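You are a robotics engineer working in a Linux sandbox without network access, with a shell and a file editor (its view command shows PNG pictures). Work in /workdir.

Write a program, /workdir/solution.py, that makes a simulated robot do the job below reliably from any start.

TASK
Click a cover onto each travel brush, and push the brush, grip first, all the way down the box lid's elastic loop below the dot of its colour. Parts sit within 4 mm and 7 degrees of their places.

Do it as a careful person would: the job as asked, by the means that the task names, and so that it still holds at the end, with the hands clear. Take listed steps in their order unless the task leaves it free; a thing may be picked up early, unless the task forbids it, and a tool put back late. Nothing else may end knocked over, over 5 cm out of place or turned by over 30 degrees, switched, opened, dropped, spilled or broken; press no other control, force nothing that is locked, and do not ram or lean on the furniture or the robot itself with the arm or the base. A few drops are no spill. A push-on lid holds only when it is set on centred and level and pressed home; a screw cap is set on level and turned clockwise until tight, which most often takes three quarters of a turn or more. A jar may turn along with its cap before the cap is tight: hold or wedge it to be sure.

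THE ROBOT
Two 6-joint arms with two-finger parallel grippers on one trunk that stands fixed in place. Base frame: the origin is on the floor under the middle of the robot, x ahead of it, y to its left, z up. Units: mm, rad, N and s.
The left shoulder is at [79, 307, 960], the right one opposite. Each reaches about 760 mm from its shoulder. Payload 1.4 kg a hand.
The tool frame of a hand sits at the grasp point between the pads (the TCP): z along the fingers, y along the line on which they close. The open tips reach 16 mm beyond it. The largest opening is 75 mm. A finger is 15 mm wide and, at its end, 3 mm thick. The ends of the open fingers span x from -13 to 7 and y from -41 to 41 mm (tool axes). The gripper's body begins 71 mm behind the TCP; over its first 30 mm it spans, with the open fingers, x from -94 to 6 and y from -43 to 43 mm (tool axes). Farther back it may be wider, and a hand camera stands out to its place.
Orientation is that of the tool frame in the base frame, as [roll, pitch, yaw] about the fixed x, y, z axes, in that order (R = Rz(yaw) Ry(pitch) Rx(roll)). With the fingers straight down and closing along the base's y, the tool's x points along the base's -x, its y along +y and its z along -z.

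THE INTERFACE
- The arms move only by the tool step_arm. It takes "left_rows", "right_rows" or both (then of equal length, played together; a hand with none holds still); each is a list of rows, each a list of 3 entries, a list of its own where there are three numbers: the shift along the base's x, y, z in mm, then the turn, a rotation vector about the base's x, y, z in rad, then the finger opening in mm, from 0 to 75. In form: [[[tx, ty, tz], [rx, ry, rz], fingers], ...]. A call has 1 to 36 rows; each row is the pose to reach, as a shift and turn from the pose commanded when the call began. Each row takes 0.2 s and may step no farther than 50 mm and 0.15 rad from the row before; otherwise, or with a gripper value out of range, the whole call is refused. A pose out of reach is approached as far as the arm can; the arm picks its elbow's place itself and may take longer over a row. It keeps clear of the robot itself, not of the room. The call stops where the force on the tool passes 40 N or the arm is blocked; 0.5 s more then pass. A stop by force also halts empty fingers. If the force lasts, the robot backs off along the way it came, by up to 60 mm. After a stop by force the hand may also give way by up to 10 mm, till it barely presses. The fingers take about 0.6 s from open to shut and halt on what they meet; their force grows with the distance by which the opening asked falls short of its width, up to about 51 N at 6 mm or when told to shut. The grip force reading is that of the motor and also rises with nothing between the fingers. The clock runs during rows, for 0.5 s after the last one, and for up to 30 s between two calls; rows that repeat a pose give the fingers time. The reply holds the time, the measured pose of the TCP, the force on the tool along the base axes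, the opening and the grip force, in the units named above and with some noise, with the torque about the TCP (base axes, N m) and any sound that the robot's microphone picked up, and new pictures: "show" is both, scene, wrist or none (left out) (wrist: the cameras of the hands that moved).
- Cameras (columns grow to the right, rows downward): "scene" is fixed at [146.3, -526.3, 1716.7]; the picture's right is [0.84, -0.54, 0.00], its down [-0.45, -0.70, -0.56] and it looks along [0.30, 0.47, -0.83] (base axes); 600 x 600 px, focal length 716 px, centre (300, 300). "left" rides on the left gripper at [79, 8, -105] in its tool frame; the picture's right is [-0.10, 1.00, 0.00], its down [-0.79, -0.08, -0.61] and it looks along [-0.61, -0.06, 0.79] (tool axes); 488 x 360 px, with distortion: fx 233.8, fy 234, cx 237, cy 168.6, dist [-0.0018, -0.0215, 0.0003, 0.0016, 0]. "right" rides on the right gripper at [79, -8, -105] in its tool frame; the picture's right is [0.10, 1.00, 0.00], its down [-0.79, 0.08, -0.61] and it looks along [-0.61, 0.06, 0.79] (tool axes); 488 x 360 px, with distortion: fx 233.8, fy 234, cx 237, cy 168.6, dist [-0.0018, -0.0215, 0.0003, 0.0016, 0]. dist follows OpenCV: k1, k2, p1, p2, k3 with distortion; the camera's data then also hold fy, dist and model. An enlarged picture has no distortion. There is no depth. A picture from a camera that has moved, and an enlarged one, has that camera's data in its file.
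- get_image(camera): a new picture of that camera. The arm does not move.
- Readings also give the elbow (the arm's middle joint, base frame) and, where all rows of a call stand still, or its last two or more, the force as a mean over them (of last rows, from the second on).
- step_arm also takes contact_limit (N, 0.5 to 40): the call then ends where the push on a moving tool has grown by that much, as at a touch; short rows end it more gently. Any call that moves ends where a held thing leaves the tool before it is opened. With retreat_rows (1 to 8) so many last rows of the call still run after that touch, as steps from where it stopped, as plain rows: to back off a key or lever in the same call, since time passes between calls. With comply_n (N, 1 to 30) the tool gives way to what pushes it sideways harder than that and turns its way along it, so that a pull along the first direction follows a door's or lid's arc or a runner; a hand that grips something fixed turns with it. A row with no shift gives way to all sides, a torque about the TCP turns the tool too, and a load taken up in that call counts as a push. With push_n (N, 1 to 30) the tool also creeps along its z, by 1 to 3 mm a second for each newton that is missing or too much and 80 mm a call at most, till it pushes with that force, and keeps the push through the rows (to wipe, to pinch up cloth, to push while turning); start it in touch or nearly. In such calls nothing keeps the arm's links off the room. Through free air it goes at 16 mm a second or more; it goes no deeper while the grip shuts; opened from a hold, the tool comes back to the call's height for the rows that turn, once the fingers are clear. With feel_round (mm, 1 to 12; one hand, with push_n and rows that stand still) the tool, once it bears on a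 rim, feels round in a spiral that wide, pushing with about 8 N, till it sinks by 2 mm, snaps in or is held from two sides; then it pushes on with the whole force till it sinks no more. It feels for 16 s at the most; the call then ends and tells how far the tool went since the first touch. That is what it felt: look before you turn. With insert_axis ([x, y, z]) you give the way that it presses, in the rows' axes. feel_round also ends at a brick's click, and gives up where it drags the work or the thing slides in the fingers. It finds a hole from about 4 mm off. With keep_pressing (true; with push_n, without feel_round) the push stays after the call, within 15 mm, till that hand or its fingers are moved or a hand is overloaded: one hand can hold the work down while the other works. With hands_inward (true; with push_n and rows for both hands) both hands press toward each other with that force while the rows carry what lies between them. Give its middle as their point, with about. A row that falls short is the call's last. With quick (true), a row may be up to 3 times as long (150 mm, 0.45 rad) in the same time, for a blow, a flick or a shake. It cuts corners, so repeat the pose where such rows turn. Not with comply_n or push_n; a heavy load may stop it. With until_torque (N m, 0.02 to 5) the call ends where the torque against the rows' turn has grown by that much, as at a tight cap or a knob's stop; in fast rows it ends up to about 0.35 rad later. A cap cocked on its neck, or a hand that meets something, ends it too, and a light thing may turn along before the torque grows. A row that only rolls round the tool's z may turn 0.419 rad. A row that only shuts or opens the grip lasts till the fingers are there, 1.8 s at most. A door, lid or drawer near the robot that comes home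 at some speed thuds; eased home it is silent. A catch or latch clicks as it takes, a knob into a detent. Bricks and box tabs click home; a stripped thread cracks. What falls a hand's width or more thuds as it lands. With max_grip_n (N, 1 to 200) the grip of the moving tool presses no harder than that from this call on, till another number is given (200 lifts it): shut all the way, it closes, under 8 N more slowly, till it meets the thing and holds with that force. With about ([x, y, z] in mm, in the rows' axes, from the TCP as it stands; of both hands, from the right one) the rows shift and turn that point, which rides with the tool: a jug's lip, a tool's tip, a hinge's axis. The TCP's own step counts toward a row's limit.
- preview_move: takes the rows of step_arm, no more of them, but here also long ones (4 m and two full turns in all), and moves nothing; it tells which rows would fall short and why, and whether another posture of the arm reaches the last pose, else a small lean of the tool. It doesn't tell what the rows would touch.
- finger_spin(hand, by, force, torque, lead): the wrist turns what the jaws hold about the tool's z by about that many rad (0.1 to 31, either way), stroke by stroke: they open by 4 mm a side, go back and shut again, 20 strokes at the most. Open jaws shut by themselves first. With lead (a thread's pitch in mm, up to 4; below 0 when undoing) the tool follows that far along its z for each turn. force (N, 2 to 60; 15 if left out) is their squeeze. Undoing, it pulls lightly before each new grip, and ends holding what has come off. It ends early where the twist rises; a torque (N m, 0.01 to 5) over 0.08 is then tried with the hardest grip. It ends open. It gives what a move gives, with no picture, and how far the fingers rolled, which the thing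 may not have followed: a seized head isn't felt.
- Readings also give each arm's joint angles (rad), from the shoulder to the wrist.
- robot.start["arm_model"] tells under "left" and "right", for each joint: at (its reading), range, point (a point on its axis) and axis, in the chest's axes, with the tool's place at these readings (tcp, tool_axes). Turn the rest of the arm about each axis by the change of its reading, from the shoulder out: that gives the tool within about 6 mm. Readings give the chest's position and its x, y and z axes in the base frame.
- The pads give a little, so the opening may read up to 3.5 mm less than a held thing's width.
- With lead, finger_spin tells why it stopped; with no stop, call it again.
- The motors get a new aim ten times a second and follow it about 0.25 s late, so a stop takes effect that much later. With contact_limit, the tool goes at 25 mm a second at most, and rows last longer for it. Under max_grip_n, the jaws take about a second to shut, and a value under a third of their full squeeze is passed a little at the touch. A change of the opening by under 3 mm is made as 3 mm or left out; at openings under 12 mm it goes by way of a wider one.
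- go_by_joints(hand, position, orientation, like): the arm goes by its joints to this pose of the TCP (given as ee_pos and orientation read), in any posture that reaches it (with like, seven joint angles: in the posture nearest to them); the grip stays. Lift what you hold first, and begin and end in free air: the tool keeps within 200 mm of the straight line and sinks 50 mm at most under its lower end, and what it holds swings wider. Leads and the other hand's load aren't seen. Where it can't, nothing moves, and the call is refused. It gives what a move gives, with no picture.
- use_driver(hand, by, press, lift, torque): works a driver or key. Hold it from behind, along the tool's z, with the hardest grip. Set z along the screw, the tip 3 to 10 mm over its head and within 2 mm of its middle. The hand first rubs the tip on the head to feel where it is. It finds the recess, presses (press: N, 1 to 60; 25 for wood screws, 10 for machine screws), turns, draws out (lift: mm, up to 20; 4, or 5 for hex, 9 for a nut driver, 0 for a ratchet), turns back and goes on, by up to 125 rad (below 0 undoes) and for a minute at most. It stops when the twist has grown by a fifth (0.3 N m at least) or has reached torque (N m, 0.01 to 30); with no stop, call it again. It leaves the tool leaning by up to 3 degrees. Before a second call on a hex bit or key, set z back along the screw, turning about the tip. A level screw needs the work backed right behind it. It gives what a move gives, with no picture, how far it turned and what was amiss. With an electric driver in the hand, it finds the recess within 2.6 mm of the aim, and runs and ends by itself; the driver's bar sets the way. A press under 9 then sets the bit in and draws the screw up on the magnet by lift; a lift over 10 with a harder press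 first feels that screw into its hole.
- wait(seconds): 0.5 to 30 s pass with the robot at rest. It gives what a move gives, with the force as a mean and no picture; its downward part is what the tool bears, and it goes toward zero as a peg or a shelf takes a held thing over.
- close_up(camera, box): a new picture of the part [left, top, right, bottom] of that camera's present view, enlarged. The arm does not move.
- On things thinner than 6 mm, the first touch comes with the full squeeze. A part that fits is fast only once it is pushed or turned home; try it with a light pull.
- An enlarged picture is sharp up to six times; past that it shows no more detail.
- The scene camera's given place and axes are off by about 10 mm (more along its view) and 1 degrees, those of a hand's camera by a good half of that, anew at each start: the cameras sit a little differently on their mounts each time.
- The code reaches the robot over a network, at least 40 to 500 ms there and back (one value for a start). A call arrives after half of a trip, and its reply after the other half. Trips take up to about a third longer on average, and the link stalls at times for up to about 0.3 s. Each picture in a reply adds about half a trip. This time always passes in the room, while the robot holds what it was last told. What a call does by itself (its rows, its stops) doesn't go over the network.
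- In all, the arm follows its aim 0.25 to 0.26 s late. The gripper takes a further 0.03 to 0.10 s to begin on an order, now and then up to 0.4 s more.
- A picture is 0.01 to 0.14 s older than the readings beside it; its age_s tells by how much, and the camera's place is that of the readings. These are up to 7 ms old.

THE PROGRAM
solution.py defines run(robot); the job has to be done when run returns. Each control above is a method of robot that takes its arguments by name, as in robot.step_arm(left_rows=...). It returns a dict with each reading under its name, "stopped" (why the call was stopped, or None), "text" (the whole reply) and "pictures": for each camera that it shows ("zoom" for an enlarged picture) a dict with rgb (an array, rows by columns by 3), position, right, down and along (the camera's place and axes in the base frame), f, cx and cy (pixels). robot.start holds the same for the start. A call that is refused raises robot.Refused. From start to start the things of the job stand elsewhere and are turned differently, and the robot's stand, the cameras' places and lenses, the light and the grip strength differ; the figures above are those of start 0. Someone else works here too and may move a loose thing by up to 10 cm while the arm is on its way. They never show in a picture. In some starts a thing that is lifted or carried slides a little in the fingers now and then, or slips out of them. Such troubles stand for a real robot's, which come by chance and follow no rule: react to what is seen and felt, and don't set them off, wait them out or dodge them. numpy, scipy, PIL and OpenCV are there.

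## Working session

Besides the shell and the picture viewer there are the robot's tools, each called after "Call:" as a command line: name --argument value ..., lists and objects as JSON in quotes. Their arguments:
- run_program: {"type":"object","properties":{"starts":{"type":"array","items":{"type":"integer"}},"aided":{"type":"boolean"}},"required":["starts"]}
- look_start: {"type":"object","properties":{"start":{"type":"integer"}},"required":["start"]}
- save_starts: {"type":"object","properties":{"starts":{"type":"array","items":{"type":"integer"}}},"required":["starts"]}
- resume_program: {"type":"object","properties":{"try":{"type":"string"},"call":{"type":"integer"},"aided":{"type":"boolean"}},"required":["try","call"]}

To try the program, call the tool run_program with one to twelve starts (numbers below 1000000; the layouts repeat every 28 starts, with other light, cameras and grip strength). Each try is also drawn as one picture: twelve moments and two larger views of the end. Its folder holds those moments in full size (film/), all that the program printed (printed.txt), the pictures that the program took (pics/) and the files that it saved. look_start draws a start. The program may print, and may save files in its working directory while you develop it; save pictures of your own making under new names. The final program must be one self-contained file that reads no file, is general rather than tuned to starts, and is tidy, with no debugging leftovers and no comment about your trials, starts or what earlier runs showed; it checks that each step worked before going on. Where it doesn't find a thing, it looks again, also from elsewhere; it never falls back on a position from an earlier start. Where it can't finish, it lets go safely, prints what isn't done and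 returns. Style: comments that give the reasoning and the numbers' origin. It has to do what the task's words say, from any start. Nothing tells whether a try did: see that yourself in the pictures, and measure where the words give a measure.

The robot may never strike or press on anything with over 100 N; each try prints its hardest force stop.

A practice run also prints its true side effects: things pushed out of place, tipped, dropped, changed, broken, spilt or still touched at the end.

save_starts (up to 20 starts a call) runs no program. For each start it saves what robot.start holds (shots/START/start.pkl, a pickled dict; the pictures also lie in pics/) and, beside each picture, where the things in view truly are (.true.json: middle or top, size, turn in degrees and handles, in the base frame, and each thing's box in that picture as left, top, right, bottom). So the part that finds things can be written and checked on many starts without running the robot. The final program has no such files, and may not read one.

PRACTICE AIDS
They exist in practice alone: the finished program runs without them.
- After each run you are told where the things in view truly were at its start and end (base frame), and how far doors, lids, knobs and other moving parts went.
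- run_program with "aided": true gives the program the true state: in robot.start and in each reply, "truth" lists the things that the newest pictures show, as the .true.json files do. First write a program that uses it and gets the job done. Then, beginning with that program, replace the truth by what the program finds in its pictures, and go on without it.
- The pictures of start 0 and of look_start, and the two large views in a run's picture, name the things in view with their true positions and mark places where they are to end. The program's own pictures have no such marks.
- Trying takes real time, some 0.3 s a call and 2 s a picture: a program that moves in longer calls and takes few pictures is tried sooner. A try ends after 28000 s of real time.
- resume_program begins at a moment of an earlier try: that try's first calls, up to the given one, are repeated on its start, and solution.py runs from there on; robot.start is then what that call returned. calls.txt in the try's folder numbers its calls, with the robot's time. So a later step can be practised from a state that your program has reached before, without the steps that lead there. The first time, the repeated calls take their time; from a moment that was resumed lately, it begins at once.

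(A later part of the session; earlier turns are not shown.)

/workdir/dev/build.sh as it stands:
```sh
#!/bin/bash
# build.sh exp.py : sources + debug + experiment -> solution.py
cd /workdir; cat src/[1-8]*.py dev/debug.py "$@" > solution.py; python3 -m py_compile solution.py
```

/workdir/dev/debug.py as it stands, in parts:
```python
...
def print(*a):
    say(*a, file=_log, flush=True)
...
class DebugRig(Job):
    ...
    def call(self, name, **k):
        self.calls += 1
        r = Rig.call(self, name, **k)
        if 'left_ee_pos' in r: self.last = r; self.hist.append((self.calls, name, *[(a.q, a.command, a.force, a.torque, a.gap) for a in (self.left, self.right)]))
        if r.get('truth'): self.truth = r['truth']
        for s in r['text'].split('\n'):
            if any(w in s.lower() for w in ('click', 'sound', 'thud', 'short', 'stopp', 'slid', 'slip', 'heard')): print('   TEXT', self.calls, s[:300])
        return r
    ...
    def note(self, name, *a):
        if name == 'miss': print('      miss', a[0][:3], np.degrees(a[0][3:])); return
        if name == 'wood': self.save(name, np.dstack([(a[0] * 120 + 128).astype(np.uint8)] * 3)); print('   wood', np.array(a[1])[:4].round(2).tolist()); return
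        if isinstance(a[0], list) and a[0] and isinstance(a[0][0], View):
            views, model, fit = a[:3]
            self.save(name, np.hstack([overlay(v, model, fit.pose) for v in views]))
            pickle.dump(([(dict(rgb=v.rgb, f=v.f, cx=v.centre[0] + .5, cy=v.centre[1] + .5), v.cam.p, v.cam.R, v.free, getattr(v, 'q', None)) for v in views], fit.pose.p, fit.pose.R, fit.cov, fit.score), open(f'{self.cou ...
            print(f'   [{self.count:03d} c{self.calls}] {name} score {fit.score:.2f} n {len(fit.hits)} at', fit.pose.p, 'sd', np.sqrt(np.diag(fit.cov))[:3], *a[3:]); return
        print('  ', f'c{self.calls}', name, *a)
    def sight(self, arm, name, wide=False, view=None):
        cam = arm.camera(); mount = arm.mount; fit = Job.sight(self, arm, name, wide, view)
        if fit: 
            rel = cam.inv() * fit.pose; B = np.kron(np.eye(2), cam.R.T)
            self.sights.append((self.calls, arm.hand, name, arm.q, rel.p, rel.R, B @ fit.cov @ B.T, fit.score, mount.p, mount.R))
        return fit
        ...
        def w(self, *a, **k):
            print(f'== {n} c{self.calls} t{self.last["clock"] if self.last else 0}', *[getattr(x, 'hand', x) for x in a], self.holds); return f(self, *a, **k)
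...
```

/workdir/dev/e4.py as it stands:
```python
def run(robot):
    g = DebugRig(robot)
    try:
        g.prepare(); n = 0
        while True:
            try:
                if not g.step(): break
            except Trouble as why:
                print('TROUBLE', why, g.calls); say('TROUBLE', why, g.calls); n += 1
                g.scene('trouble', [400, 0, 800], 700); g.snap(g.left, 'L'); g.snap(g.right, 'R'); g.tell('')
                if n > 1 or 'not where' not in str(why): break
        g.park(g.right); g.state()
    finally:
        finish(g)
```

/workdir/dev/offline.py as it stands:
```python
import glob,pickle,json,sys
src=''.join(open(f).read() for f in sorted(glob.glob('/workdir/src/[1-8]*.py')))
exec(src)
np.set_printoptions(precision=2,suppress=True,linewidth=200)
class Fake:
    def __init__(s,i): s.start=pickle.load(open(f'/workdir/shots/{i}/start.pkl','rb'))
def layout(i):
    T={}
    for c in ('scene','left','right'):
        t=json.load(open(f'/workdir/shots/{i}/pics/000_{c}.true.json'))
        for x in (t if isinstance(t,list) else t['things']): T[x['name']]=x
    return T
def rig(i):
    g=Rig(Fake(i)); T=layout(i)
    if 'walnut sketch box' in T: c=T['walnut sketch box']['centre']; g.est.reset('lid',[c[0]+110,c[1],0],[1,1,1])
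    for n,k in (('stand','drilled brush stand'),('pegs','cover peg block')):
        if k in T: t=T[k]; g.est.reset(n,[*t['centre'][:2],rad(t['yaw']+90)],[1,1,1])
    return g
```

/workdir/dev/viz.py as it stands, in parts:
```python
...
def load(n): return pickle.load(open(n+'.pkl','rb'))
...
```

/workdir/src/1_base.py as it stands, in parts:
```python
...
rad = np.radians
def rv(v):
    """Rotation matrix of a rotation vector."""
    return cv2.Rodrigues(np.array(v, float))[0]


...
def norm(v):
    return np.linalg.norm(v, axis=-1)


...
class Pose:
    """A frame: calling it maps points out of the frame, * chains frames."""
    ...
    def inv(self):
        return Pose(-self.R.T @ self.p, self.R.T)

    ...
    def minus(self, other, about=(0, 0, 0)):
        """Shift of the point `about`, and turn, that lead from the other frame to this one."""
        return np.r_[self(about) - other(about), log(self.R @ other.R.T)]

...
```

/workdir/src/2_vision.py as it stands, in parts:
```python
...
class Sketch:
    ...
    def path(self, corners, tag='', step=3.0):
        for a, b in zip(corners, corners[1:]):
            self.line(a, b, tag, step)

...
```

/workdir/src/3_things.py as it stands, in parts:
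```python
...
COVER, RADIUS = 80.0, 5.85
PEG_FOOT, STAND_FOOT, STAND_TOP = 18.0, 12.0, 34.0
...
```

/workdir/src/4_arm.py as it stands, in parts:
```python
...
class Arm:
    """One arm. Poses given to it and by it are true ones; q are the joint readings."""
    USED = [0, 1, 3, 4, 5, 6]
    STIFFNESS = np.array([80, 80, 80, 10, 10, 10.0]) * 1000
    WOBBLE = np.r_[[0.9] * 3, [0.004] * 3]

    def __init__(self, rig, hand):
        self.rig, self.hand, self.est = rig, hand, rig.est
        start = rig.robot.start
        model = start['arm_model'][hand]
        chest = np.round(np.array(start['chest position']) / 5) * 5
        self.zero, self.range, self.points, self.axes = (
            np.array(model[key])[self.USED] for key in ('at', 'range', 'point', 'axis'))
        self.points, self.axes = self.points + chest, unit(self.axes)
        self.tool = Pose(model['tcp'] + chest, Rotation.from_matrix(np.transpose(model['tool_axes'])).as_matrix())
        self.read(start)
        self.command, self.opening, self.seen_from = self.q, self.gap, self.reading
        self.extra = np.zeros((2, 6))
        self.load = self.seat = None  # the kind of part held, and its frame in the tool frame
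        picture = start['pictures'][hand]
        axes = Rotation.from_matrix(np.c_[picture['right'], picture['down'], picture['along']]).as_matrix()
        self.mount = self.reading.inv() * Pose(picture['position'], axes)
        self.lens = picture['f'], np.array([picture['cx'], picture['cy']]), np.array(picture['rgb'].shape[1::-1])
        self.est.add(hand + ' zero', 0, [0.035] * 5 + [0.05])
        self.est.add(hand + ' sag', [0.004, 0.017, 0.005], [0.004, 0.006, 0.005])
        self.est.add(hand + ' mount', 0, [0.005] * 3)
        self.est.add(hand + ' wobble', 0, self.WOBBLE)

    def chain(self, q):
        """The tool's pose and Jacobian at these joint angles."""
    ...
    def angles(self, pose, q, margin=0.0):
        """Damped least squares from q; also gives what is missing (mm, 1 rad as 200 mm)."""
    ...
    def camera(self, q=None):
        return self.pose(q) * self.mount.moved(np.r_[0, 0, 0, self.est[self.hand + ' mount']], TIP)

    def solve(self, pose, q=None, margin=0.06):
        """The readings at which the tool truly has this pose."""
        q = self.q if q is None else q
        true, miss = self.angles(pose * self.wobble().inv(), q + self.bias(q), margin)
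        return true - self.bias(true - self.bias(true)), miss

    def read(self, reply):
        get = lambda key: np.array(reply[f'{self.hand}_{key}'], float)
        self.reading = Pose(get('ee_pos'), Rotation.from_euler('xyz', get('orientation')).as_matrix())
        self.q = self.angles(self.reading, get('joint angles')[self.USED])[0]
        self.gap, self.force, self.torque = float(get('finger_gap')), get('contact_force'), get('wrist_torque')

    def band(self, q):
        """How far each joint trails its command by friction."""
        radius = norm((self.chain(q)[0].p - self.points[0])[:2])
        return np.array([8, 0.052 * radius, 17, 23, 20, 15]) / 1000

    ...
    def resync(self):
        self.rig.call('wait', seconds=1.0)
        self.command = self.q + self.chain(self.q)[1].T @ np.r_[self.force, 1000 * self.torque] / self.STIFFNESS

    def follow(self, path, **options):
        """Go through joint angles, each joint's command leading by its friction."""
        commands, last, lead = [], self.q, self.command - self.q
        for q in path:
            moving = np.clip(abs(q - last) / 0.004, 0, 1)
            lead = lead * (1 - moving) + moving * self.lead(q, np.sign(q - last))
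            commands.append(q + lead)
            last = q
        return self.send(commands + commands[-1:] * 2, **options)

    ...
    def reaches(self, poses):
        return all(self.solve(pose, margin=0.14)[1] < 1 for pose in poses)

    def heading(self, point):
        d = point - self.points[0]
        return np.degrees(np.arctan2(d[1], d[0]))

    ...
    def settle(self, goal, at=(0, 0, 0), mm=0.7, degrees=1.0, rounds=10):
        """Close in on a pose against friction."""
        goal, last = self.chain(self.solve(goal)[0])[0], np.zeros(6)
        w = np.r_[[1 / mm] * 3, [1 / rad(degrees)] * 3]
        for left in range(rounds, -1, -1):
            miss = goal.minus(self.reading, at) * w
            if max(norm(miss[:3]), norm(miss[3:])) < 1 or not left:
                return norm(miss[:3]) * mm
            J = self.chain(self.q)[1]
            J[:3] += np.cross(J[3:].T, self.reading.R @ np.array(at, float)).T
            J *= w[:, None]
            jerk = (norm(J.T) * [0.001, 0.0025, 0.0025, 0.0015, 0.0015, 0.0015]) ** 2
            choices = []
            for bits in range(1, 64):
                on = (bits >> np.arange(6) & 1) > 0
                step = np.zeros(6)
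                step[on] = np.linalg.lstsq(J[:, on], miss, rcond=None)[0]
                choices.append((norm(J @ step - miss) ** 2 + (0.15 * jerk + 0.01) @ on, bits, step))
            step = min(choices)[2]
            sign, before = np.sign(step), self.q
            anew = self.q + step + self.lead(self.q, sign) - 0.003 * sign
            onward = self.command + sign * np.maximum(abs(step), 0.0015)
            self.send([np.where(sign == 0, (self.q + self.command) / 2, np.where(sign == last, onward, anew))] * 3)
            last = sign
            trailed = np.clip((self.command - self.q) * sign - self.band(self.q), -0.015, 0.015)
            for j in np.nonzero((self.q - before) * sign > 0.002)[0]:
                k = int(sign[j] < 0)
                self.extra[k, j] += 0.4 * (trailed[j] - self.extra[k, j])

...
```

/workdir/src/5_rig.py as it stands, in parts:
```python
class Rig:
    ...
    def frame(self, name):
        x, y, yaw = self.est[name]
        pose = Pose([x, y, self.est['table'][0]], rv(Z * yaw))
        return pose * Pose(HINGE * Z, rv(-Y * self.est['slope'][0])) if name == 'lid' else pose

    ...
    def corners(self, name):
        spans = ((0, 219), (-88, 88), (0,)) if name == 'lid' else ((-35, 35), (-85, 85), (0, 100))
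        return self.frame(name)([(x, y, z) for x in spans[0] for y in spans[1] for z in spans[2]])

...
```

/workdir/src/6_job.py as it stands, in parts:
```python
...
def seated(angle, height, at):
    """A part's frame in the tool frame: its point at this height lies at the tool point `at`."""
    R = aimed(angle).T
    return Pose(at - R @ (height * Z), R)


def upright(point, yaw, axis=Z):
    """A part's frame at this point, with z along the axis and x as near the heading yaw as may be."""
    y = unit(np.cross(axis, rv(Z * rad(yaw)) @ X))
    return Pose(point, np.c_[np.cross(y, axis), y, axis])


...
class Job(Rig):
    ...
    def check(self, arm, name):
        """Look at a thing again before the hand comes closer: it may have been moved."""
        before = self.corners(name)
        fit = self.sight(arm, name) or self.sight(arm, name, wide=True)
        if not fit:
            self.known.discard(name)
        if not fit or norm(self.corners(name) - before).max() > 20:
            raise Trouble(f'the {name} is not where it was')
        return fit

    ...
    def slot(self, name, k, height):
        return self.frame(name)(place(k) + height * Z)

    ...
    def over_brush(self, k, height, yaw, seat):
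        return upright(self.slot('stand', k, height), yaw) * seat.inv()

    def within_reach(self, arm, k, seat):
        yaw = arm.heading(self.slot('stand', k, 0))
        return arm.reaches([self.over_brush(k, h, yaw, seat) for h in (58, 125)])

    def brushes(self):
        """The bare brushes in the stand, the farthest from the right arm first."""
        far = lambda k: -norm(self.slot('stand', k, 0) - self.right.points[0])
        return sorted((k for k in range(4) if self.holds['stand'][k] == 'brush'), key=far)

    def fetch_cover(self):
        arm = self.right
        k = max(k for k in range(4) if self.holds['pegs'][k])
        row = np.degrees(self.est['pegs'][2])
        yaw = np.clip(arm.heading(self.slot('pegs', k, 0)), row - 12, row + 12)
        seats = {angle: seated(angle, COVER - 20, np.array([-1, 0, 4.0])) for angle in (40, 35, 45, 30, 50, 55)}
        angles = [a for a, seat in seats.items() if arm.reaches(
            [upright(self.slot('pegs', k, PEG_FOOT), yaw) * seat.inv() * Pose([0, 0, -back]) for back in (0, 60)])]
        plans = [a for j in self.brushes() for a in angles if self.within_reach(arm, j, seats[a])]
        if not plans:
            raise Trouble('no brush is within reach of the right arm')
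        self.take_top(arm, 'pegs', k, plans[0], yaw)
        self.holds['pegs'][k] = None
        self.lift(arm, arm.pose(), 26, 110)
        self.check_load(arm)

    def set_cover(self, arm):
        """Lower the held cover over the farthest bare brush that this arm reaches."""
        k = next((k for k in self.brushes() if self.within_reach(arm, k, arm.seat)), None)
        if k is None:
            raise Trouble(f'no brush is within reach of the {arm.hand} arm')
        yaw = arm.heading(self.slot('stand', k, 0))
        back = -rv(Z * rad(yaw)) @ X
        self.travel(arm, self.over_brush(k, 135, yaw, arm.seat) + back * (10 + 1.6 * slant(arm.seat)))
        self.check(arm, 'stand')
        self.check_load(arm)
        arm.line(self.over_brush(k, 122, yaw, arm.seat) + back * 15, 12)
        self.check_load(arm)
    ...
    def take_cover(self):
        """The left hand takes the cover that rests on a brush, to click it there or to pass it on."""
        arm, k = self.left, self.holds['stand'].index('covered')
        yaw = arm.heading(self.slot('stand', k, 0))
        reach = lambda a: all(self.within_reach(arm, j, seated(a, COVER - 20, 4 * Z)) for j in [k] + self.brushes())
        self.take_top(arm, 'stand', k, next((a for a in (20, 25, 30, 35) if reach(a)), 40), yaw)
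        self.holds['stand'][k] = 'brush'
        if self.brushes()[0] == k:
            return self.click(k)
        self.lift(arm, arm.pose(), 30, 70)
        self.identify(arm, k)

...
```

```bash
cd /workdir && cat > dev/play.py <<'E'
exec(open('/workdir/dev/offline.py').read())
from scipy.optimize import least_squares
def study(run, verbose=True):
    hist, sights, start = pickle.load(open(run+'/hist.pkl','rb'))
    class F: pass
    F.start=start; g=Rig(F)
    sights=[s for s in sights if s[2]!='pegs' or s[0]<40]
    def plays(hand,b):
        i=2 if hand=='left' else 3; out={}; p=np.zeros(6); last=None
        for h in hist:
            q=h[i][0]
            if last is not None: p=np.clip(p-(q-last),-b/2,b/2)
            last=q; out[h[0]]=p/(b/2)
        return out
    P={h:plays(h,0.004) for h in ('left','right')}
    def at(hand,c): return P[hand][max(k for k in P[hand] if k<=c)]
    def res(x,use):
        r=[]
        for n,(c,hand,name,q,p,R,cov,score,mp,mR) in enumerate(sights):
            a=getattr(g,hand); o=0 if hand=='left' else 12
            g.est[hand+' zero'][:]=x[o:o+6]+at(hand,c)*x[35:41]*use; g.est[hand+' sag'][:]=x[o+6:o+9]; g.est[hand+' mount'][:]=x[o+9:o+12]; a.mount=Pose(mp,mR)
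            g.est['table'][:]=x[24]; g.est['slope'][:]=x[25]
            for k,nm in enumerate(('lid','stand','pegs')): g.est[nm][:]=x[26+3*k:29+3*k]
            about=np.array([90.0,0,0] if name=='lid' else [0,0,35.0])
            m=Pose(p,R).minus(a.camera(q).inv()*g.frame(name),about)
            L=np.linalg.cholesky(cov+np.diag([.4]*3+[.003]*3)**2)
            r+=list(np.linalg.solve(L,m))
        for o in (0,12): r+=list(x[o:o+6]/.04)+list((x[o+6:o+9]-[.004,.017,.005])/.006)+list(x[o+9:o+12]/.005)
        return np.r_[r,x[35:41]/.01]
    x=np.zeros(41); x[24]=740; x[25]=.61
    for k,nm in enumerate(('lid','stand','pegs')):
        s=[s for s in sights if s[2]==nm][0]; a=getattr(g,s[1]); a.mount=Pose(s[8],s[9]); w=a.camera(s[3])*Pose(s[4],s[5]); x[26+3*k:29+3*k]=[*w.p[:2],np.arctan2(w.R[1,0],w.R[0,0])]
    for use in (np.zeros(6),np.array([1,0,0,0,0,0]),np.ones(6)):
        f=least_squares(res,x,args=(use,),x_scale='jac',loss='soft_l1',f_scale=2,max_nfev=15); x=f.x
        sd=np.sqrt(np.diag(np.linalg.inv(f.jac.T@f.jac)))
        print(run.split('/')[-1],len(sights),'cost %.0f'%f.cost,'half play mrad',1000*x[35:41],'+-',1000*sd[35:41])
for r in sys.argv[1:]: study(r)
E
time python3 dev/play.py runs/015_start0
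cat > /tmp/a.py <<'E'
exec(open('/workdir/dev/offline.py').read())
for i in range(28):
    T=layout(i)
    if 'drilled brush stand' not in T: continue
    g=Job(Fake(i)); r=rig(i); g.est.x[:]=r.est.x
    def amin(arm,k,extra):
        p=g.slot('stand',k,0); yaw=arm.heading(p); d=rv(Z*rad(yaw))@X*extra
        return next((a for a in range(10,91,5) if arm.reaches([g.over_brush(k,h,yaw,seated(a,60,np.array([-1,0,4.])))+d for h in (58,125)])),None)
    s=''
    if 'cover peg block' in T:
        row=np.degrees(g.est['pegs'][2])
        for k in (0,3):
            yaw=np.clip(g.right.heading(g.slot('pegs',k,0)),row-12,row+12)
            ok=[a for a in range(10,91,5) if g.right.reaches([upright(g.slot('pegs',k,PEG_FOOT),yaw)*seated(a,60,np.array([-1,0,4.])).inv()*Pose([0,0,-b]) for b in (0,60)])]
            s+=f' peg{k} {ok[0]}..{ok[-1]}' if ok else ' none'
    print(i,'R near',[amin(g.right,0,e) for e in (0,20,50,100)],'R far',amin(g.right,3,20),'L',[amin(g.left,k,20) for k in (0,3)],s)
E
python3 /tmp/a.py
```

```text
015_start0 34 cost 137 half play mrad [0. 0. 0. 0. 0. 0.] +- [10. 10. 10. 10. 10. 10.]
015_start0 34 cost 67 half play mrad [2.73 0.   0.   0.   0.   0.  ] +- [ 0.22 10.   10.   10.   10.   10.  ]
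015_start0 34 cost 32 half play mrad [ 3.12  1.37  0.54 -0.55  2.87  0.99] +- [0.21 0.32 0.31 0.48 0.43 0.7 ]
0 R near [20, 25, 35, 45] R far 40 L [20, 10]  peg0 10..70 peg3 10..70
2 R near [25, 30, 35, 45] R far 50 L [10, 10]  peg0 10..40 peg3 10..50
3 R near [45, 50, 55, 70] R far 70 L [20, 10]  peg0 10..70 peg3 10..60
4 R near [35, 40, 50, 60] R far 70 L [10, 10] 
5 R near [25, 30, 35, 45] R far 55 L [10, 10]  peg0 10..55 peg3 10..70
6 R near [40, 40, 50, 60] R far 60 L [10, 10]  peg0 10..50 peg3 10..55
7 R near [10, 10, 15, 25] R far 30 L [10, 10]  peg0 10..50 peg3 10..45
8 R near [30, 35, 40, 50] R far 45 L [20, 10]  peg0 10..65 peg3 10..75
9 R near [30, 35, 40, 50] R far 60 L [10, 10]  peg0 10..50 peg3 10..50
10 R near [45, 45, 55, 70] R far 80 L [10, 10] 
11 R near [10, 10, 10, 15] R far 20 L [10, 10]  peg0 10..70 peg3 10..40
12 R near [30, 35, 40, 50] R far 55 L [15, 10]  peg0 10..70 peg3 10..70
13 R near [40, 45, 50, 60] R far 70 L [10, 10]  peg0 10..60 peg3 10..55
14 R near [35, 40, 45, 55] R far 55 L [10, 10]  peg0 10..60 peg3 10..65
15 R near [35, 40, 50, 60] R far 70 L [10, 10]  peg0 10..65 peg3 10..70
16 R near [25, 25, 35, 45] R far 50 L [10, 10]  peg0 10..55 peg3 10..45
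17 R near [10, 15, 20, 30] R far 30 L [10, 10]  peg0 10..45 peg3 10..45
18 R near [45, 45, 55, 70] R far 65 L [15, 10]  peg0 10..70 peg3 10..65
19 R near [35, 40, 45, 60] R far 55 L [10, 10]  peg0 10..50 peg3 10..70
20 R near [15, 20, 25, 35] R far 30 L [10, 10]  peg0 10..50 peg3 10..45
21 R near [30, 35, 40, 50] R far 60 L [10, 10]  peg0 10..55 peg3 10..55
22 R near [35, 35, 45, 55] R far 55 L [10, 10]  peg0 10..65 peg3 10..65
23 R near [35, 40, 50, 60] R far 65 L [10, 10]  peg0 10..65 peg3 10..70
24 R near [35, 40, 45, 60] R far 65 L [10, 10]  peg0 10..55 peg3 10..60
25 R near [40, 45, 50, 65] R far 75 L [10, 10]  peg0 10..70 peg3 10..75
26 R near [50, 55, 60, 75] R far 80 L [15, 10]  peg0 10..70 peg3 10..70
27 R near [45, 50, 60, 75] R far 55 L [30, 15]  peg0 10..70 peg3 10..75
real	0m13.639s
user	0m15.522s
sys	0m0.138s
```

```bash
cd /workdir && python3 - <<'E'
s=open('src/4_arm.py').read()
s=s.replace('''    WOBBLE = np.r_[[0.9] * 3, [0.004] * 3]
''','''    WOBBLE = np.r_[[0.8] * 3, [0.004] * 3]
    PLAY = np.array([3.0, 1.2, 0.5, 0.0, 2.8, 1.0]) / 1000
''')
s=s.replace('''        self.read(start)
        self.command, self.opening, self.seen_from = self.q, self.gap, self.reading
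''','''        self.q = np.array(start[hand + '_joint angles'])[self.USED]
        self.read(start)
        self.command, self.opening, self.seen_from = self.motors, self.gap, self.reading
''')
s=s.replace('''        self.q = self.angles(self.reading, get('joint angles')[self.USED])[0]
''','''        self.motors = self.angles(self.reading, get('joint angles')[self.USED])[0]
        self.drag(self.motors)
''')
s=s.replace('''    def band(self, q):''','''    def drag(self, motors):
        """The links follow their motors only once the play is taken up."""
        self.q = np.clip(self.q, motors - self.PLAY, motors + self.PLAY)

    def band(self, q):''')
s=s.replace("return np.array([8, 0.052 * radius, 17, 23, 20, 15]) / 1000","return np.array([8, 0.052 * radius, 17, 23, 20, 15]) / 1000 + self.PLAY")
s=s.replace('''        commands, last, lead = [], self.q, self.command - self.q
''','''        commands, last, lead = [], self.q, self.command - self.q
        for q in path[:-1]:
            self.drag(np.where(abs(q - path[-1]) > 0.015, q, self.q))
''')
s=s.replace('''            miss = goal.minus(self.reading, at) * w
''','''            here, J = self.chain(self.q)
            miss = goal.minus(here, at) * w
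''').replace('''            J = self.chain(self.q)[1]
            J[:3] += np.cross(J[3:].T, self.reading.R @ np.array(at, float)).T
''','''            J[:3] += np.cross(J[3:].T, here.R @ np.array(at, float)).T
''')
s=s.replace("self.command = self.q + self.chain","self.command = self.motors + self.chain")
open('src/4_arm.py','w').write(s)

s=open('src/6_job.py').read()
s=s.replace('''    def within_reach(self, arm, k, seat):
        yaw = arm.heading(self.slot('stand', k, 0))
        return arm.reaches([self.over_brush(k, h, yaw, seat) for h in (58, 125)])
''','''    def within_reach(self, arm, k, seat, spare=0):
        yaw = arm.heading(self.slot('stand', k, 0))
        return arm.reaches([self.over_brush(k, h, yaw, seat) + spare * rv(Z * rad(yaw)) @ X for h in (58, 125)])
''')
s=s.replace("for angle in (40, 35, 45, 30, 50, 55)}","for angle in (40, 35, 45, 30, 50, 55, 60)}")
s=s.replace('''        plans = [a for j in self.brushes() for a in angles if self.within_reach(arm, j, seats[a])]
''','''        plans = [a for spare in (25, 0) for j in self.brushes() for a in angles if self.within_reach(arm, j, seats[a], spare)]
''')
s=s.replace('''        k = next((k for k in self.brushes() if self.within_reach(arm, k, arm.seat)), None)
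''','''        k = next((k for spare in (15, 0) for k in self.brushes() if self.within_reach(arm, k, arm.seat, spare)), None)
''')
s=s.replace("self.within_reach(arm, j, seated(a, COVER - 20, 4 * Z)) for j","self.within_reach(arm, j, seated(a, COVER - 20, 4 * Z), 25) for j")
s=s.replace("norm(self.corners(name) - before).max() > 20","norm(self.corners(name) - before).max() > 30")
open('src/6_job.py','w').write(s)

s=open('dev/debug.py').read()
s=s.replace("[(a.q, a.command,","[(a.motors, a.command,").replace("name, arm.q, rel.p","name, arm.motors, rel.p")
s=s.replace("            pickle.dump(([(dict","            if fit.score < 0.6 or self.count < 40: pickle.dump(([(dict")
open('dev/debug.py','w').write(s)
s=open('dev/e4.py').read()
s=s.replace("if n > 1 or 'not where' not in str(why): break","if n > 3 or 'not where' not in str(why): break")
open('dev/e4.py','w').write(s)
E
dev/build.sh dev/e4.py
```

```text
(no output)
```

Call:
run_program --starts '[26,2,11,10,27,5,6,7]'

```text
start 26: the program ran to its end; ended at 317 s after 177 calls; force stops 0; side effects: tb cover1 is still touched; picture: runs/016_start26/film.png
truly, at the start (base frame, mm): walnut sketch box middle [440.0, 10.0, 760.0], turned -90.0 degrees; red travel brush middle [511.0, 213.0, 798.0], turned -90.0 degrees; yellow travel brush middle [512.0, 293.0, 799.0], turned -90.0 degrees; green travel brush middle [511.0, 173.0, 800.0], turned -90.0 degrees; blue travel brush middle [511.0, 253.0, 801.0], turned -90.0 degrees; brass travel cover middle [457.0, -173.0, 798.0], turned -74.0 degrees; brass travel cover middle [468.0, -211.0, 798.0], turned -74.0 degrees; brass travel cover middle [478.0, -250.0, 798.0], turned -74.0 degrees; brass travel cover middle [489.0,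 -288.0, 798.0], turned -74.0 degrees; cover peg block middle [473.0, -230.0, 759.0], turned -74.0 degrees; drilled brush stand middle [511.0, 233.0, 757.0], turned -90.0 degrees; first toggle clip middle [620.0, -545.0, 773.0], turned to 115.0 degrees (shut 0.0, open 115.0)
truly, at the end (base frame, mm): walnut sketch box middle [440.0, 10.0, 760.0], turned -90.0 degrees; red travel brush middle [510.0, 213.0, 798.0], turned -87.0 degrees; yellow travel brush middle [600.0, 27.0, 806.0], turned -160.0 degrees; green travel brush middle [511.0, 173.0, 800.0], turned -90.0 degrees; blue travel brush middle [511.0, 253.0, 801.0], turned -90.0 degrees; brass travel cover middle [630.0, 27.0, 827.0], turned -101.0 degrees; brass travel cover middle [291.0, -327.0, 990.0], turned -90.0 degrees; brass travel cover middle [479.0, -249.0, 798.0], turned -74.0 degrees; brass travel cover middle [490.0, -288.0, 798.0], turned -74.0 degrees; cover peg block middle [473.0, -230.0, 759.0], turned -74.0 degrees; drilled brush stand middle [511.0, 233.0, 757.0], turned -90.0 degrees; first toggle clip middle [620.0, -545.0, 773.0], turned to 115.0 degrees (shut 0.0, open 115.0)
truly, parts that move: first toggle clip turns from 0 (shut) to 115 (open) degrees: 115 at the start, 115 to 115 on the way, 115 at the end; red brush loop slides from 0 (shut) to 3 (open) mm: -0 at the start, -0 to -0 on the way, -0 at the end; yellow brush loop slides from 0 (shut) to 3 (open) mm: -0 at the start, -0 to 0.5 on the way, 0.1 at the end; green brush loop slides from 0 (shut) to 3 (open) mm: -0 at the start, -0 to -0 on the way, -0 at the end; blue brush loop slides from 0 (shut) to 3 (open) mm: -0 at the start, -0 to -0 on the way, -0 at the end; walnut box lid turns from 0 (shut) to 145 (open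) degrees: 145 at the start, 145 to 145 on the way, 145 at the end
TROUBLE the brush was not seen 172

start 2: the program ran to its end; ended at 111 s after 68 calls; force stops 0; side effects: none; picture: runs/016_start2/film.png
truly, at the start (base frame, mm): walnut sketch box middle [290.0, 10.0, 760.0], turned -90.0 degrees; red travel brush middle [330.0, 209.0, 798.0], turned -86.0 degrees; yellow travel brush middle [324.0, 288.0, 799.0], turned -86.0 degrees; green travel brush middle [333.0, 169.0, 800.0], turned -86.0 degrees; blue travel brush middle [327.0, 249.0, 801.0], turned -86.0 degrees; brass travel cover middle [295.0, -143.0, 798.0], turned -88.0 degrees; brass travel cover middle [296.0, -183.0, 798.0], turned -88.0 degrees; brass travel cover middle [297.0, -223.0, 798.0], turned -88.0 degrees; brass travel cover middle [299.0, -263.0, 798.0], turned -88.0 degrees; blue brush loop middle [432.0, -41.0, 795.0], slid to -0.0 (shut 0.0, open 3.0); red brush loop middle [432.0, 61.0, 795.0], slid to -0.0 (shut 0.0, open 3.0); cover peg block middle [297.0, -203.0, 759.0], turned -88.0 degrees; green brush loop middle [432.0, -7.0, 795.0], slid to -0.0 (shut 0.0, open 3.0); yellow brush loop middle [432.0, 27.0, 795.0], slid to -0.0 (shut 0.0, open 3.0); drilled brush stand middle [329.0, 229.0, 757.0], turned -86.0 degrees; walnut box lid middle [497.0, 10.0, 832.0], turned to 145.0 degrees (shut 0.0, open 145.0)
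truly, at the end (base frame, mm): walnut sketch box middle [290.0, 10.0, 760.0], turned -90.0 degrees; red travel brush middle [330.0, 209.0, 798.0], turned -86.0 degrees; yellow travel brush middle [324.0, 288.0, 799.0], turned -86.0 degrees; green travel brush middle [333.0, 169.0, 800.0], turned -86.0 degrees; blue travel brush middle [327.0, 249.0, 801.0], turned -86.0 degrees; brass travel cover middle [295.0, -143.0, 798.0], turned -88.0 degrees; brass travel cover middle [296.0, -183.0, 798.0], turned -88.0 degrees; brass travel cover middle [297.0, -223.0, 798.0], turned -88.0 degrees; brass travel cover middle [299.0, -263.0, 798.0], turned -88.0 degrees; cover peg block middle [297.0, -203.0, 759.0], turned -88.0 degrees; drilled brush stand middle [329.0, 229.0, 757.0], turned -86.0 degrees; first toggle clip middle [470.0, -545.0, 773.0], turned to 115.0 degrees (shut 0.0, open 115.0); label middle [516.0, 595.0, 815.0], turned -90.0 degrees; blue brush loop middle [432.0, -41.0, 795.0], slid to -0.0 (shut 0.0, open 3.0); third toggle clip middle [553.0, -497.0, 773.0], turned to 115.0 degrees (shut 0.0, open 115.0); green brush loop middle [432.0, -7.0, 795.0], slid to -0.0 (shut 0.0, open 3.0)
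truly, parts that move: blue brush loop slides from 0 (shut) to 3 (open) mm: -0 at the start, -0 to -0 on the way, -0 at the end; red brush loop slides from 0 (shut) to 3 (open) mm: -0 at the start, -0 to -0 on the way, -0 at the end; green brush loop slides from 0 (shut) to 3 (open) mm: -0 at the start, -0 to -0 on the way, -0 at the end; yellow brush loop slides from 0 (shut) to 3 (open) mm: -0 at the start, -0 to -0 on the way, -0 at the end; walnut box lid turns from 0 (shut) to 145 (open) degrees: 145 at the start, 145 to 145 on the way, 145 at the end; first toggle clip turns from 0 (shut) to 115 (open) degrees: 115 at the start, 115 to 115 on the way, 115 at the end; third toggle clip turns from 0 (shut) to 115 (open) degrees: 115 at the start, 115 to 115 on the way, 115 at the end
TROUBLE the pegs is not where it was 27
TROUBLE the pegs is not where it was 39
TROUBLE the pegs is not where it was 51
TROUBLE the pegs is not where it was 63

start 11: the program ran to its end; ended at 68 s after 51 calls; force stops 0; side effects: none; picture: runs/016_start11/film.png
truly, at the start (base frame, mm): walnut sketch box middle [290.0, -140.0, 760.0], turned -90.0 degrees; red travel brush middle [302.0, 59.0, 798.0], turned -100.0 degrees; yellow travel brush middle [315.0, 138.0, 799.0], turned -100.0 degrees; green travel brush middle [295.0, 20.0, 800.0], turned -100.0 degrees; blue travel brush middle [308.0, 99.0, 801.0], turned -100.0 degrees; brass travel cover middle [313.0, -310.0, 798.0], turned -67.0 degrees; brass travel cover middle [329.0, -347.0, 798.0], turned -67.0 degrees; brass travel cover middle [344.0, -384.0, 798.0], turned -67.0 degrees; brass travel cover middle [360.0, -421.0, 798.0], turned -67.0 degrees; drilled brush stand middle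 [305.0, 79.0, 757.0], turned -100.0 degrees; cover peg block middle [337.0, -365.0, 759.0], turned -67.0 degrees; blue brush loop middle [432.0, -191.0, 795.0], slid to -0.0 (shut 0.0, open 3.0); red brush loop middle [432.0, -89.0, 795.0], slid to -0.0 (shut 0.0, open 3.0); green brush loop middle [432.0, -157.0, 795.0], slid to -0.0 (shut 0.0, open 3.0); yellow brush loop middle [432.0, -123.0, 795.0], slid to -0.0 (shut 0.0, open 3.0); walnut box lid middle [497.0, -140.0, 832.0], turned to 145.0 degrees (shut 0.0, open 145.0)
truly, at the end (base frame, mm): walnut sketch box middle [290.0, -140.0, 760.0], turned -90.0 degrees; red travel brush middle [302.0, 59.0, 798.0], turned -100.0 degrees; yellow travel brush middle [315.0, 138.0, 799.0], turned -100.0 degrees; green travel brush middle [295.0, 20.0, 800.0], turned -100.0 degrees; blue travel brush middle [308.0, 99.0, 801.0], turned -100.0 degrees; brass travel cover middle [313.0, -310.0, 798.0], turned -67.0 degrees; brass travel cover middle [329.0, -347.0, 798.0], turned -67.0 degrees; brass travel cover middle [344.0, -384.0, 798.0], turned -67.0 degrees; brass travel cover middle [360.0, -421.0, 798.0], turned -67.0 degrees; label middle [516.0, 445.0, 815.0], turned -90.0 degrees; cover peg block middle [337.0, -365.0, 759.0], turned -67.0 degrees; blue brush loop middle [432.0, -191.0, 795.0], slid to -0.0 (shut 0.0, open 3.0); label feeder middle [566.0, 445.0, 777.0], turned -90.0 degrees; drilled brush stand middle [305.0, 79.0, 757.0], turned -100.0 degrees; green brush loop middle [432.0, -157.0, 795.0], slid to -0.0 (shut 0.0, open 3.0); walnut box lid middle [497.0, -140.0, 832.0], turned to 145.0 degrees (shut 0.0, open 145.0)
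truly, parts that move: blue brush loop slides from 0 (shut) to 3 (open) mm: -0 at the start, -0 to -0 on the way, -0 at the end; red brush loop slides from 0 (shut) to 3 (open) mm: -0 at the start, -0 to -0 on the way, -0 at the end; green brush loop slides from 0 (shut) to 3 (open) mm: -0 at the start, -0 to -0 on the way, -0 at the end; yellow brush loop slides from 0 (shut) to 3 (open) mm: -0 at the start, -0 to -0 on the way, -0 at the end; walnut box lid turns from 0 (shut) to 145 (open) degrees: 145 at the start, 145 to 145 on the way, 145 at the end
TROUBLE the grip missed 45

start 10: the program ran to its end; ended at 90 s after 61 calls; force stops 0; side effects: tb cover0 is still touched; picture: runs/016_start10/film.png
truly, at the start (base frame, mm): walnut sketch box middle [340.0, 60.0, 760.0], turned -90.0 degrees; red travel brush middle [397.0, 276.0, 798.0], turned -102.0 degrees; yellow travel brush middle [413.0, 354.0, 799.0], turned -102.0 degrees; green travel brush middle [388.0, 237.0, 800.0], turned -102.0 degrees; blue travel brush middle [405.0, 315.0, 801.0], turned -102.0 degrees; brass travel cover middle [406.0, -98.0, 798.0], turned -84.0 degrees; brass travel cover middle [410.0, -138.0, 798.0], turned -84.0 degrees; brass travel cover middle [414.0, -178.0, 798.0], turned -84.0 degrees; brass travel cover middle [418.0, -218.0, 798.0], turned -84.0 degrees; red brush loop middle [482.0, 111.0, 795.0], slid to -0.0 (shut 0.0, open 3.0); drilled brush stand middle [401.0, 296.0, 757.0], turned -102.0 degrees; yellow brush loop middle [482.0, 77.0, 795.0], slid to -0.0 (shut 0.0, open 3.0); first toggle clip middle [520.0, -495.0, 773.0], turned to 115.0 degrees (shut 0.0, open 115.0); green brush loop middle [482.0, 43.0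, 795.0], slid to -0.0 (shut 0.0, open 3.0); blue brush loop middle [482.0, 9.0, 795.0], slid to -0.0 (shut 0.0, open 3.0); walnut box lid middle [547.0, 60.0, 832.0], turned to 145.0 degrees (shut 0.0, open 145.0)
truly, at the end (base frame, mm): walnut sketch box middle [340.0, 60.0, 760.0], turned -90.0 degrees; red travel brush middle [397.0, 276.0, 798.0], turned -102.0 degrees; yellow travel brush middle [413.0, 354.0, 799.0], turned -102.0 degrees; green travel brush middle [388.0, 237.0, 800.0], turned -102.0 degrees; blue travel brush middle [405.0, 315.0, 801.0], turned -102.0 degrees; brass travel cover middle [285.0, -320.0, 990.0], turned -99.0 degrees; brass travel cover middle [409.0, -138.0, 798.0], turned -84.0 degrees; brass travel cover middle [414.0, -178.0, 798.0], turned -84.0 degrees; brass travel cover middle [418.0, -218.0, 798.0], turned -84.0 degrees; drilled brush stand middle [401.0, 296.0, 757.0], turned -102.0 degrees; cover peg block middle [412.0, -158.0, 759.0], turned -84.0 degrees; first toggle clip middle [520.0, -495.0, 773.0], turned to 115.0 degrees (shut 0.0, open 115.0); third toggle clip middle [603.0, -447.0, 773.0], turned to 115.0 degrees (shut 0.0, open 115.0); steel brush washer middle [572.0, -495.0, 773.0], turned -90.0 degrees; red brush loop middle [482.0, 111.0, 795.0], slid to -0.0 (shut 0.0, open 3.0); blue brush loop middle [482.0, 9.0, 795.0], slid to -0.0 (shut 0.0, open 3.0)
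truly, parts that move: red brush loop slides from 0 (shut) to 3 (open) mm: -0 at the start, -0 to -0 on the way, -0 at the end; yellow brush loop slides from 0 (shut) to 3 (open) mm: -0 at the start, -0 to -0 on the way, -0 at the end; first toggle clip turns from 0 (shut) to 115 (open) degrees: 115 at the start, 115 to 115 on the way, 115 at the end; green brush loop slides from 0 (shut) to 3 (open) mm: -0 at the start, -0 to -0 on the way, -0 at the end; blue brush loop slides from 0 (shut) to 3 (open) mm: -0 at the start, -0 to -0 on the way, -0 at the end; walnut box lid turns from 0 (shut) to 145 (open) degrees: 145 at the start, 145 to 145 on the way, 145 at the end; third toggle clip turns from 0 (shut) to 115 (open) degrees: 115 at the start, 115 to 115 on the way, 115 at the end
TROUBLE the cover did not go over the brush 56

start 27: the program ran to its end; ended at 755 s after 454 calls; force stops 0; side effects: none; picture: runs/016_start27/film.png
truly, at the start (base frame, mm): walnut sketch box middle [490.0, -90.0, 760.0], turned -90.0 degrees; red travel brush middle [558.0, 119.0, 798.0], turned -59.0 degrees; yellow travel brush middle [517.0, 188.0, 799.0], turned -59.0 degrees; green travel brush middle [578.0, 85.0, 800.0], turned -59.0 degrees; blue travel brush middle [537.0, 154.0, 801.0], turned -59.0 degrees; brass travel cover middle [551.0, -247.0, 798.0], turned -105.0 degrees; brass travel cover middle [541.0, -286.0, 798.0], turned -105.0 degrees; brass travel cover middle [531.0, -325.0, 798.0], turned -105.0 degrees; brass travel cover middle [520.0, -363.0, 798.0], turned -105.0 degrees; cover peg block middle [536.0, -305.0, 759.0], turned -105.0 degrees; drilled brush stand middle [547.0, 137.0, 757.0], turned -59.0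 degrees
truly, at the end (base frame, mm): walnut sketch box middle [490.0, -90.0, 760.0], turned -90.0 degrees; red travel brush middle [649.0, -38.0, 805.0], turned -112.0 degrees; yellow travel brush middle [650.0, -73.0, 806.0], turned -111.0 degrees; green travel brush middle [651.0, -107.0, 807.0], turned -107.0 degrees; blue travel brush middle [652.0, -141.0, 807.0], turned -112.0 degrees; brass travel cover middle [680.0, -73.0, 827.0], turned -106.0 degrees; brass travel cover middle [680.0, -141.0, 827.0], turned -113.0 degrees; brass travel cover middle [680.0, -39.0, 827.0], turned -112.0 degrees; brass travel cover middle [680.0, -107.0, 827.0], turned -108.0 degrees; cover peg block middle [531.0, -306.0, 759.0], turned -103.0 degrees; blue brush loop middle [632.0, -141.0, 795.0], slid to 0.1 (shut 0.0, open 3.0); green brush loop middle [632.0, -107.0, 795.0], slid to 0.2 (shut 0.0, open 3.0); drilled brush stand middle [547.0, 137.0, 757.0], turned -59.0 degrees
truly, parts that move: blue brush loop slides from 0 (shut) to 3 (open) mm: -0 at the start, -0 to 1.2 on the way, 0.1 at the end; green brush loop slides from 0 (shut) to 3 (open) mm: -0 at the start, -0 to 1.1 on the way, 0.2 at the end; yellow brush loop slides from 0 (shut) to 3 (open) mm: -0 at the start, -0 to 1.1 on the way, 0.1 at the end; red brush loop slides from 0 (shut) to 3 (open) mm: -0 at the start, -0 to 1.4 on the way, 0.1 at the end; walnut box lid turns from 0 (shut) to 145 (open) degrees: 145 at the start, 145 to 145 on the way, 145 at the end; first toggle clip turns from 0 (shut) to 115 (open) degrees: 115 at the start, 115 to 115 on the way, 115 at the end; third toggle clip turns from 0 (shut) to 115 (open) degrees: 115 at the start, 115 to 115 on the way, 115 at the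 end

start 5: the program ran to its end; ended at 678 s after 415 calls; force stops 0; side effects: none; picture: runs/016_start5/film.png
truly, at the start (base frame, mm): walnut sketch box middle [340.0, 10.0, 760.0], turned -90.0 degrees; red travel brush middle [358.0, 208.0, 798.0], turned -101.0 degrees; yellow travel brush middle [374.0, 286.0, 799.0], turned -101.0 degrees; green travel brush middle [350.0, 168.0, 800.0], turned -101.0 degrees; blue travel brush middle [366.0, 247.0, 801.0], turned -101.0 degrees; brass travel cover middle [435.0, -172.0, 798.0], turned -105.0 degrees; brass travel cover middle [424.0, -211.0, 798.0], turned -105.0 degrees; brass travel cover middle [414.0, -249.0, 798.0], turned -105.0 degrees; brass travel cover middle [404.0, -288.0, 798.0], turned -105.0 degrees; blue brush loop middle [482.0, -41.0, 795.0], slid to -0.0 (shut 0.0, open 3.0); green brush loop middle [482.0, -7.0, 795.0], slid to -0.0 (shut 0.0, open 3.0); yellow brush loop middle [482.0, 27.0, 795.0], slid to -0.0 (shut 0.0, open 3.0); cover peg block middle [419.0, -230.0, 759.0], turned -105.0 degrees; red brush loop middle [482.0, 61.0, 795.0], slid to -0.0 (shut 0.0, open 3.0); walnut box lid middle [547.0, 10.0, 832.0], turned to 145.0 degrees (shut 0.0, open 145.0); drilled brush stand middle [362.0, 227.0, 757.0], turned -101.0 degrees
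truly, at the end (base frame, mm): walnut sketch box middle [340.0, 10.0, 760.0], turned -90.0 degrees; red travel brush middle [499.0, 62.0, 805.0], turned -161.0 degrees; yellow travel brush middle [500.0, 27.0, 806.0], turned -160.0 degrees; green travel brush middle [501.0, -7.0, 807.0], turned -140.0 degrees; blue travel brush middle [502.0, -41.0, 807.0], turned -161.0 degrees; brass travel cover middle [530.0, 27.0, 827.0], turned -106.0 degrees; brass travel cover middle [530.0, -41.0, 827.0], turned -100.0 degrees; brass travel cover middle [530.0, 61.0, 827.0], turned -100.0 degrees; brass travel cover middle [530.0, -7.0, 827.0], turned -92.0 degrees; cover peg block middle [418.0, -231.0, 759.0], turned -104.0 degrees; drilled brush stand middle [362.0, 227.0, 757.0], turned -101.0 degrees; first toggle clip middle [520.0, -545.0, 773.0], turned to 115.0 degrees (shut 0.0, open 115.0); blue brush loop middle [482.0, -41.0, 795.0], slid to 0.1 (shut 0.0, open 3.0); green brush loop middle [482.0, -7.0, 795.0], slid to 0.2 (shut 0.0, open 3.0); label middle [566.0, 595.0, 815.0], turned -90.0 degrees; third toggle clip middle [603.0, -497.0, 773.0], turned to 115.0 degrees (shut 0.0, open 115.0)
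truly, parts that move: blue brush loop slides from 0 (shut) to 3 (open) mm: -0 at the start, -0 to 0.8 on the way, 0.1 at the end; green brush loop slides from 0 (shut) to 3 (open) mm: -0 at the start, -0 to 0.6 on the way, 0.2 at the end; yellow brush loop slides from 0 (shut) to 3 (open) mm: -0 at the start, -0 to 1 on the way, 0.1 at the end; red brush loop slides from 0 (shut) to 3 (open) mm: -0 at the start, -0 to 0.7 on the way, 0.1 at the end; walnut box lid turns from 0 (shut) to 145 (open) degrees: 145 at the start, 145 to 145 on the way, 145 at the end; third toggle clip turns from 0 (shut) to 115 (open) degrees: 115 at the start, 115 to 115 on the way, 115 at the end; first toggle clip turns from 0 (shut) to 115 (open) degrees: 115 at the start, 115 to 115 on the way, 115 at the end

start 6: the program ran to its end; ended at 755 s after 500 calls; force stops 0; side effects: none; picture: runs/016_start6/film.png
truly, at the start (base frame, mm): walnut sketch box middle [340.0, 10.0, 760.0], turned -90.0 degrees; red travel brush middle [405.0, 228.0, 798.0], turned -68.0 degrees; yellow travel brush middle [375.0, 303.0, 799.0], turned -68.0 degrees; green travel brush middle [420.0, 191.0, 800.0], turned -68.0 degrees; blue travel brush middle [390.0, 266.0, 801.0], turned -68.0 degrees; brass travel cover middle [373.0, -164.0, 798.0], turned -86.0 degrees; brass travel cover middle [376.0, -204.0, 798.0], turned -86.0 degrees; brass travel cover middle [379.0, -244.0, 798.0], turned -86.0 degrees; brass travel cover middle [382.0, -283.0, 798.0], turned -86.0 degrees; blue brush loop middle [482.0, -41.0, 795.0], slid to -0.0 (shut 0.0, open 3.0); green brush loop middle [482.0, -7.0, 795.0], slid to -0.0 (shut 0.0, open 3.0); cover peg block middle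 [378.0, -224.0, 759.0], turned -86.0 degrees; red brush loop middle [482.0, 61.0, 795.0], slid to -0.0 (shut 0.0, open 3.0); yellow brush loop middle [482.0, 27.0, 795.0], slid to -0.0 (shut 0.0, open 3.0); drilled brush stand middle [398.0, 247.0, 757.0], turned -68.0 degrees; walnut box lid middle [547.0, 10.0, 832.0], turned to 145.0 degrees (shut 0.0, open 145.0)
truly, at the end (base frame, mm): walnut sketch box middle [340.0, 10.0, 760.0], turned -90.0 degrees; red travel brush middle [499.0, 61.0, 805.0], turned -127.0 degrees; yellow travel brush middle [500.0, 27.0, 806.0], turned -131.0 degrees; green travel brush middle [501.0, -8.0, 807.0], turned -117.0 degrees; blue travel brush middle [502.0, -41.0, 807.0], turned -131.0 degrees; brass travel cover middle [530.0, 27.0, 827.0], turned -106.0 degrees; brass travel cover middle [530.0, -42.0, 827.0], turned -99.0 degrees; brass travel cover middle [530.0, 61.0, 827.0], turned -102.0 degrees; brass travel cover middle [530.0, -8.0, 827.0], turned -90.0 degrees; cover peg block middle [374.0, -224.0, 759.0], turned -86.0 degrees; drilled brush stand middle [398.0, 247.0, 757.0], turned -68.0 degrees; blue brush loop middle [482.0, -41.0, 795.0], slid to 0.1 (shut 0.0, open 3.0); first toggle clip middle [520.0, -545.0, 773.0], turned to 115.0 degrees (shut 0.0, open 115.0); green brush loop middle [482.0, -7.0, 795.0], slid to 0.2 (shut 0.0, open 3.0); label middle [566.0, 595.0, 815.0], turned -90.0 degrees; third toggle clip middle [603.0, -497.0, 773.0], turned to 115.0 degrees (shut 0.0, open 115.0)
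truly, parts that move: blue brush loop slides from 0 (shut) to 3 (open) mm: -0 at the start, -0 to 0.3 on the way, 0.1 at the end; green brush loop slides from 0 (shut) to 3 (open) mm: -0 at the start, -0 to 0.3 on the way, 0.2 at the end; red brush loop slides from 0 (shut) to 3 (open) mm: -0 at the start, -0 to 0.7 on the way, 0.2 at the end; yellow brush loop slides from 0 (shut) to 3 (open) mm: -0 at the start, -0 to 0.5 on the way, 0.1 at the end; walnut box lid turns from 0 (shut) to 145 (open) degrees: 145 at the start, 145 to 145 on the way, 145 at the end; first toggle clip turns from 0 (shut) to 115 (open) degrees: 115 at the start, 115 to 115 on the way, 115 at the end; third toggle clip turns from 0 (shut) to 115 (open) degrees: 115 at the start, 115 to 115 on the way, 115 at the end

start 7: the program ran to its end; ended at 718 s after 411 calls; force stops 0; side effects: none; picture: runs/016_start7/film.png
truly, at the start (base frame, mm): walnut sketch box middle [340.0, -140.0, 760.0], turned -90.0 degrees; red travel brush middle [364.0, 61.0, 798.0], turned -101.0 degrees; yellow travel brush middle [380.0, 139.0, 799.0], turned -101.0 degrees; green travel brush middle [356.0, 22.0, 800.0], turned -101.0 degrees; blue travel brush middle [372.0, 100.0, 801.0], turned -101.0 degrees; brass travel cover middle [367.0, -293.0, 798.0], turned -87.0 degrees; brass travel cover middle [369.0, -332.0, 798.0], turned -87.0 degrees; brass travel cover middle [372.0, -372.0, 798.0], turned -87.0 degrees; brass travel cover middle [374.0, -412.0, 798.0], turned -87.0 degrees; cover peg block middle [370.0, -352.0, 759.0], turned -87.0 degrees; blue brush loop middle [482.0, -191.0, 795.0], slid to -0.0 (shut 0.0, open 3.0); drilled brush stand middle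 [368.0, 80.0, 757.0], turned -101.0 degrees; green brush loop middle [482.0, -157.0, 795.0], slid to -0.0 (shut 0.0, open 3.0); yellow brush loop middle [482.0, -123.0, 795.0], slid to -0.0 (shut 0.0, open 3.0); walnut box lid middle [547.0, -140.0, 832.0], turned to 145.0 degrees (shut 0.0, open 145.0); red brush loop middle [482.0, -89.0, 795.0], slid to -0.0 (shut 0.0, open 3.0)
truly, at the end (base frame, mm): walnut sketch box middle [340.0, -140.0, 760.0], turned -90.0 degrees; red travel brush middle [499.0, -88.0, 805.0], turned -131.0 degrees; yellow travel brush middle [500.0, -123.0, 806.0], turned -131.0 degrees; green travel brush middle [501.0, -157.0, 807.0], turned -119.0 degrees; blue travel brush middle [502.0, -191.0, 807.0], turned -131.0 degrees; brass travel cover middle [530.0, -123.0, 827.0], turned -82.0 degrees; brass travel cover middle [530.0, -191.0, 827.0], turned -80.0 degrees; brass travel cover middle [530.0, -88.0, 827.0], turned -81.0 degrees; brass travel cover middle [530.0, -157.0, 827.0], turned -74.0 degrees; cover peg block middle [371.0, -352.0, 759.0], turned -87.0 degrees; blue brush loop middle [482.0, -191.0, 795.0], slid to 0.1 (shut 0.0, open 3.0); green brush loop middle [482.0, -157.0, 795.0], slid to 0.2 (shut 0.0, open 3.0); yellow brush loop middle [482.0, -123.0, 795.0], slid to 0.1 (shut 0.0, open 3.0); label middle [566.0, 445.0, 815.0], turned -90.0 degrees; walnut box lid middle [547.0, -140.0, 832.0], turned to 145.0 degrees (shut 0.0, open 145.0); red brush loop middle [482.0, -89.0, 795.0], slid to 0.1 (shut 0.0, open 3.0)
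truly, parts that move: blue brush loop slides from 0 (shut) to 3 (open) mm: -0 at the start, -0 to 0.8 on the way, 0.1 at the end; green brush loop slides from 0 (shut) to 3 (open) mm: -0 at the start, -0 to 0.9 on the way, 0.2 at the end; yellow brush loop slides from 0 (shut) to 3 (open) mm: -0 at the start, -0 to 0.9 on the way, 0.1 at the end; walnut box lid turns from 0 (shut) to 145 (open) degrees: 145 at the start, 145 to 145 on the way, 145 at the end; red brush loop slides from 0 (shut) to 3 (open) mm: -0 at the start, -0 to 0.9 on the way, 0.1 at the end; first toggle clip turns from 0 (shut) to 115 (open) degrees: 115 at the start, 115 to 115 on the way, 115 at the end; third toggle clip turns from 0 (shut) to 115 (open) degrees: 115 at the start, 115 to 115 on the way, 115 at the end
```

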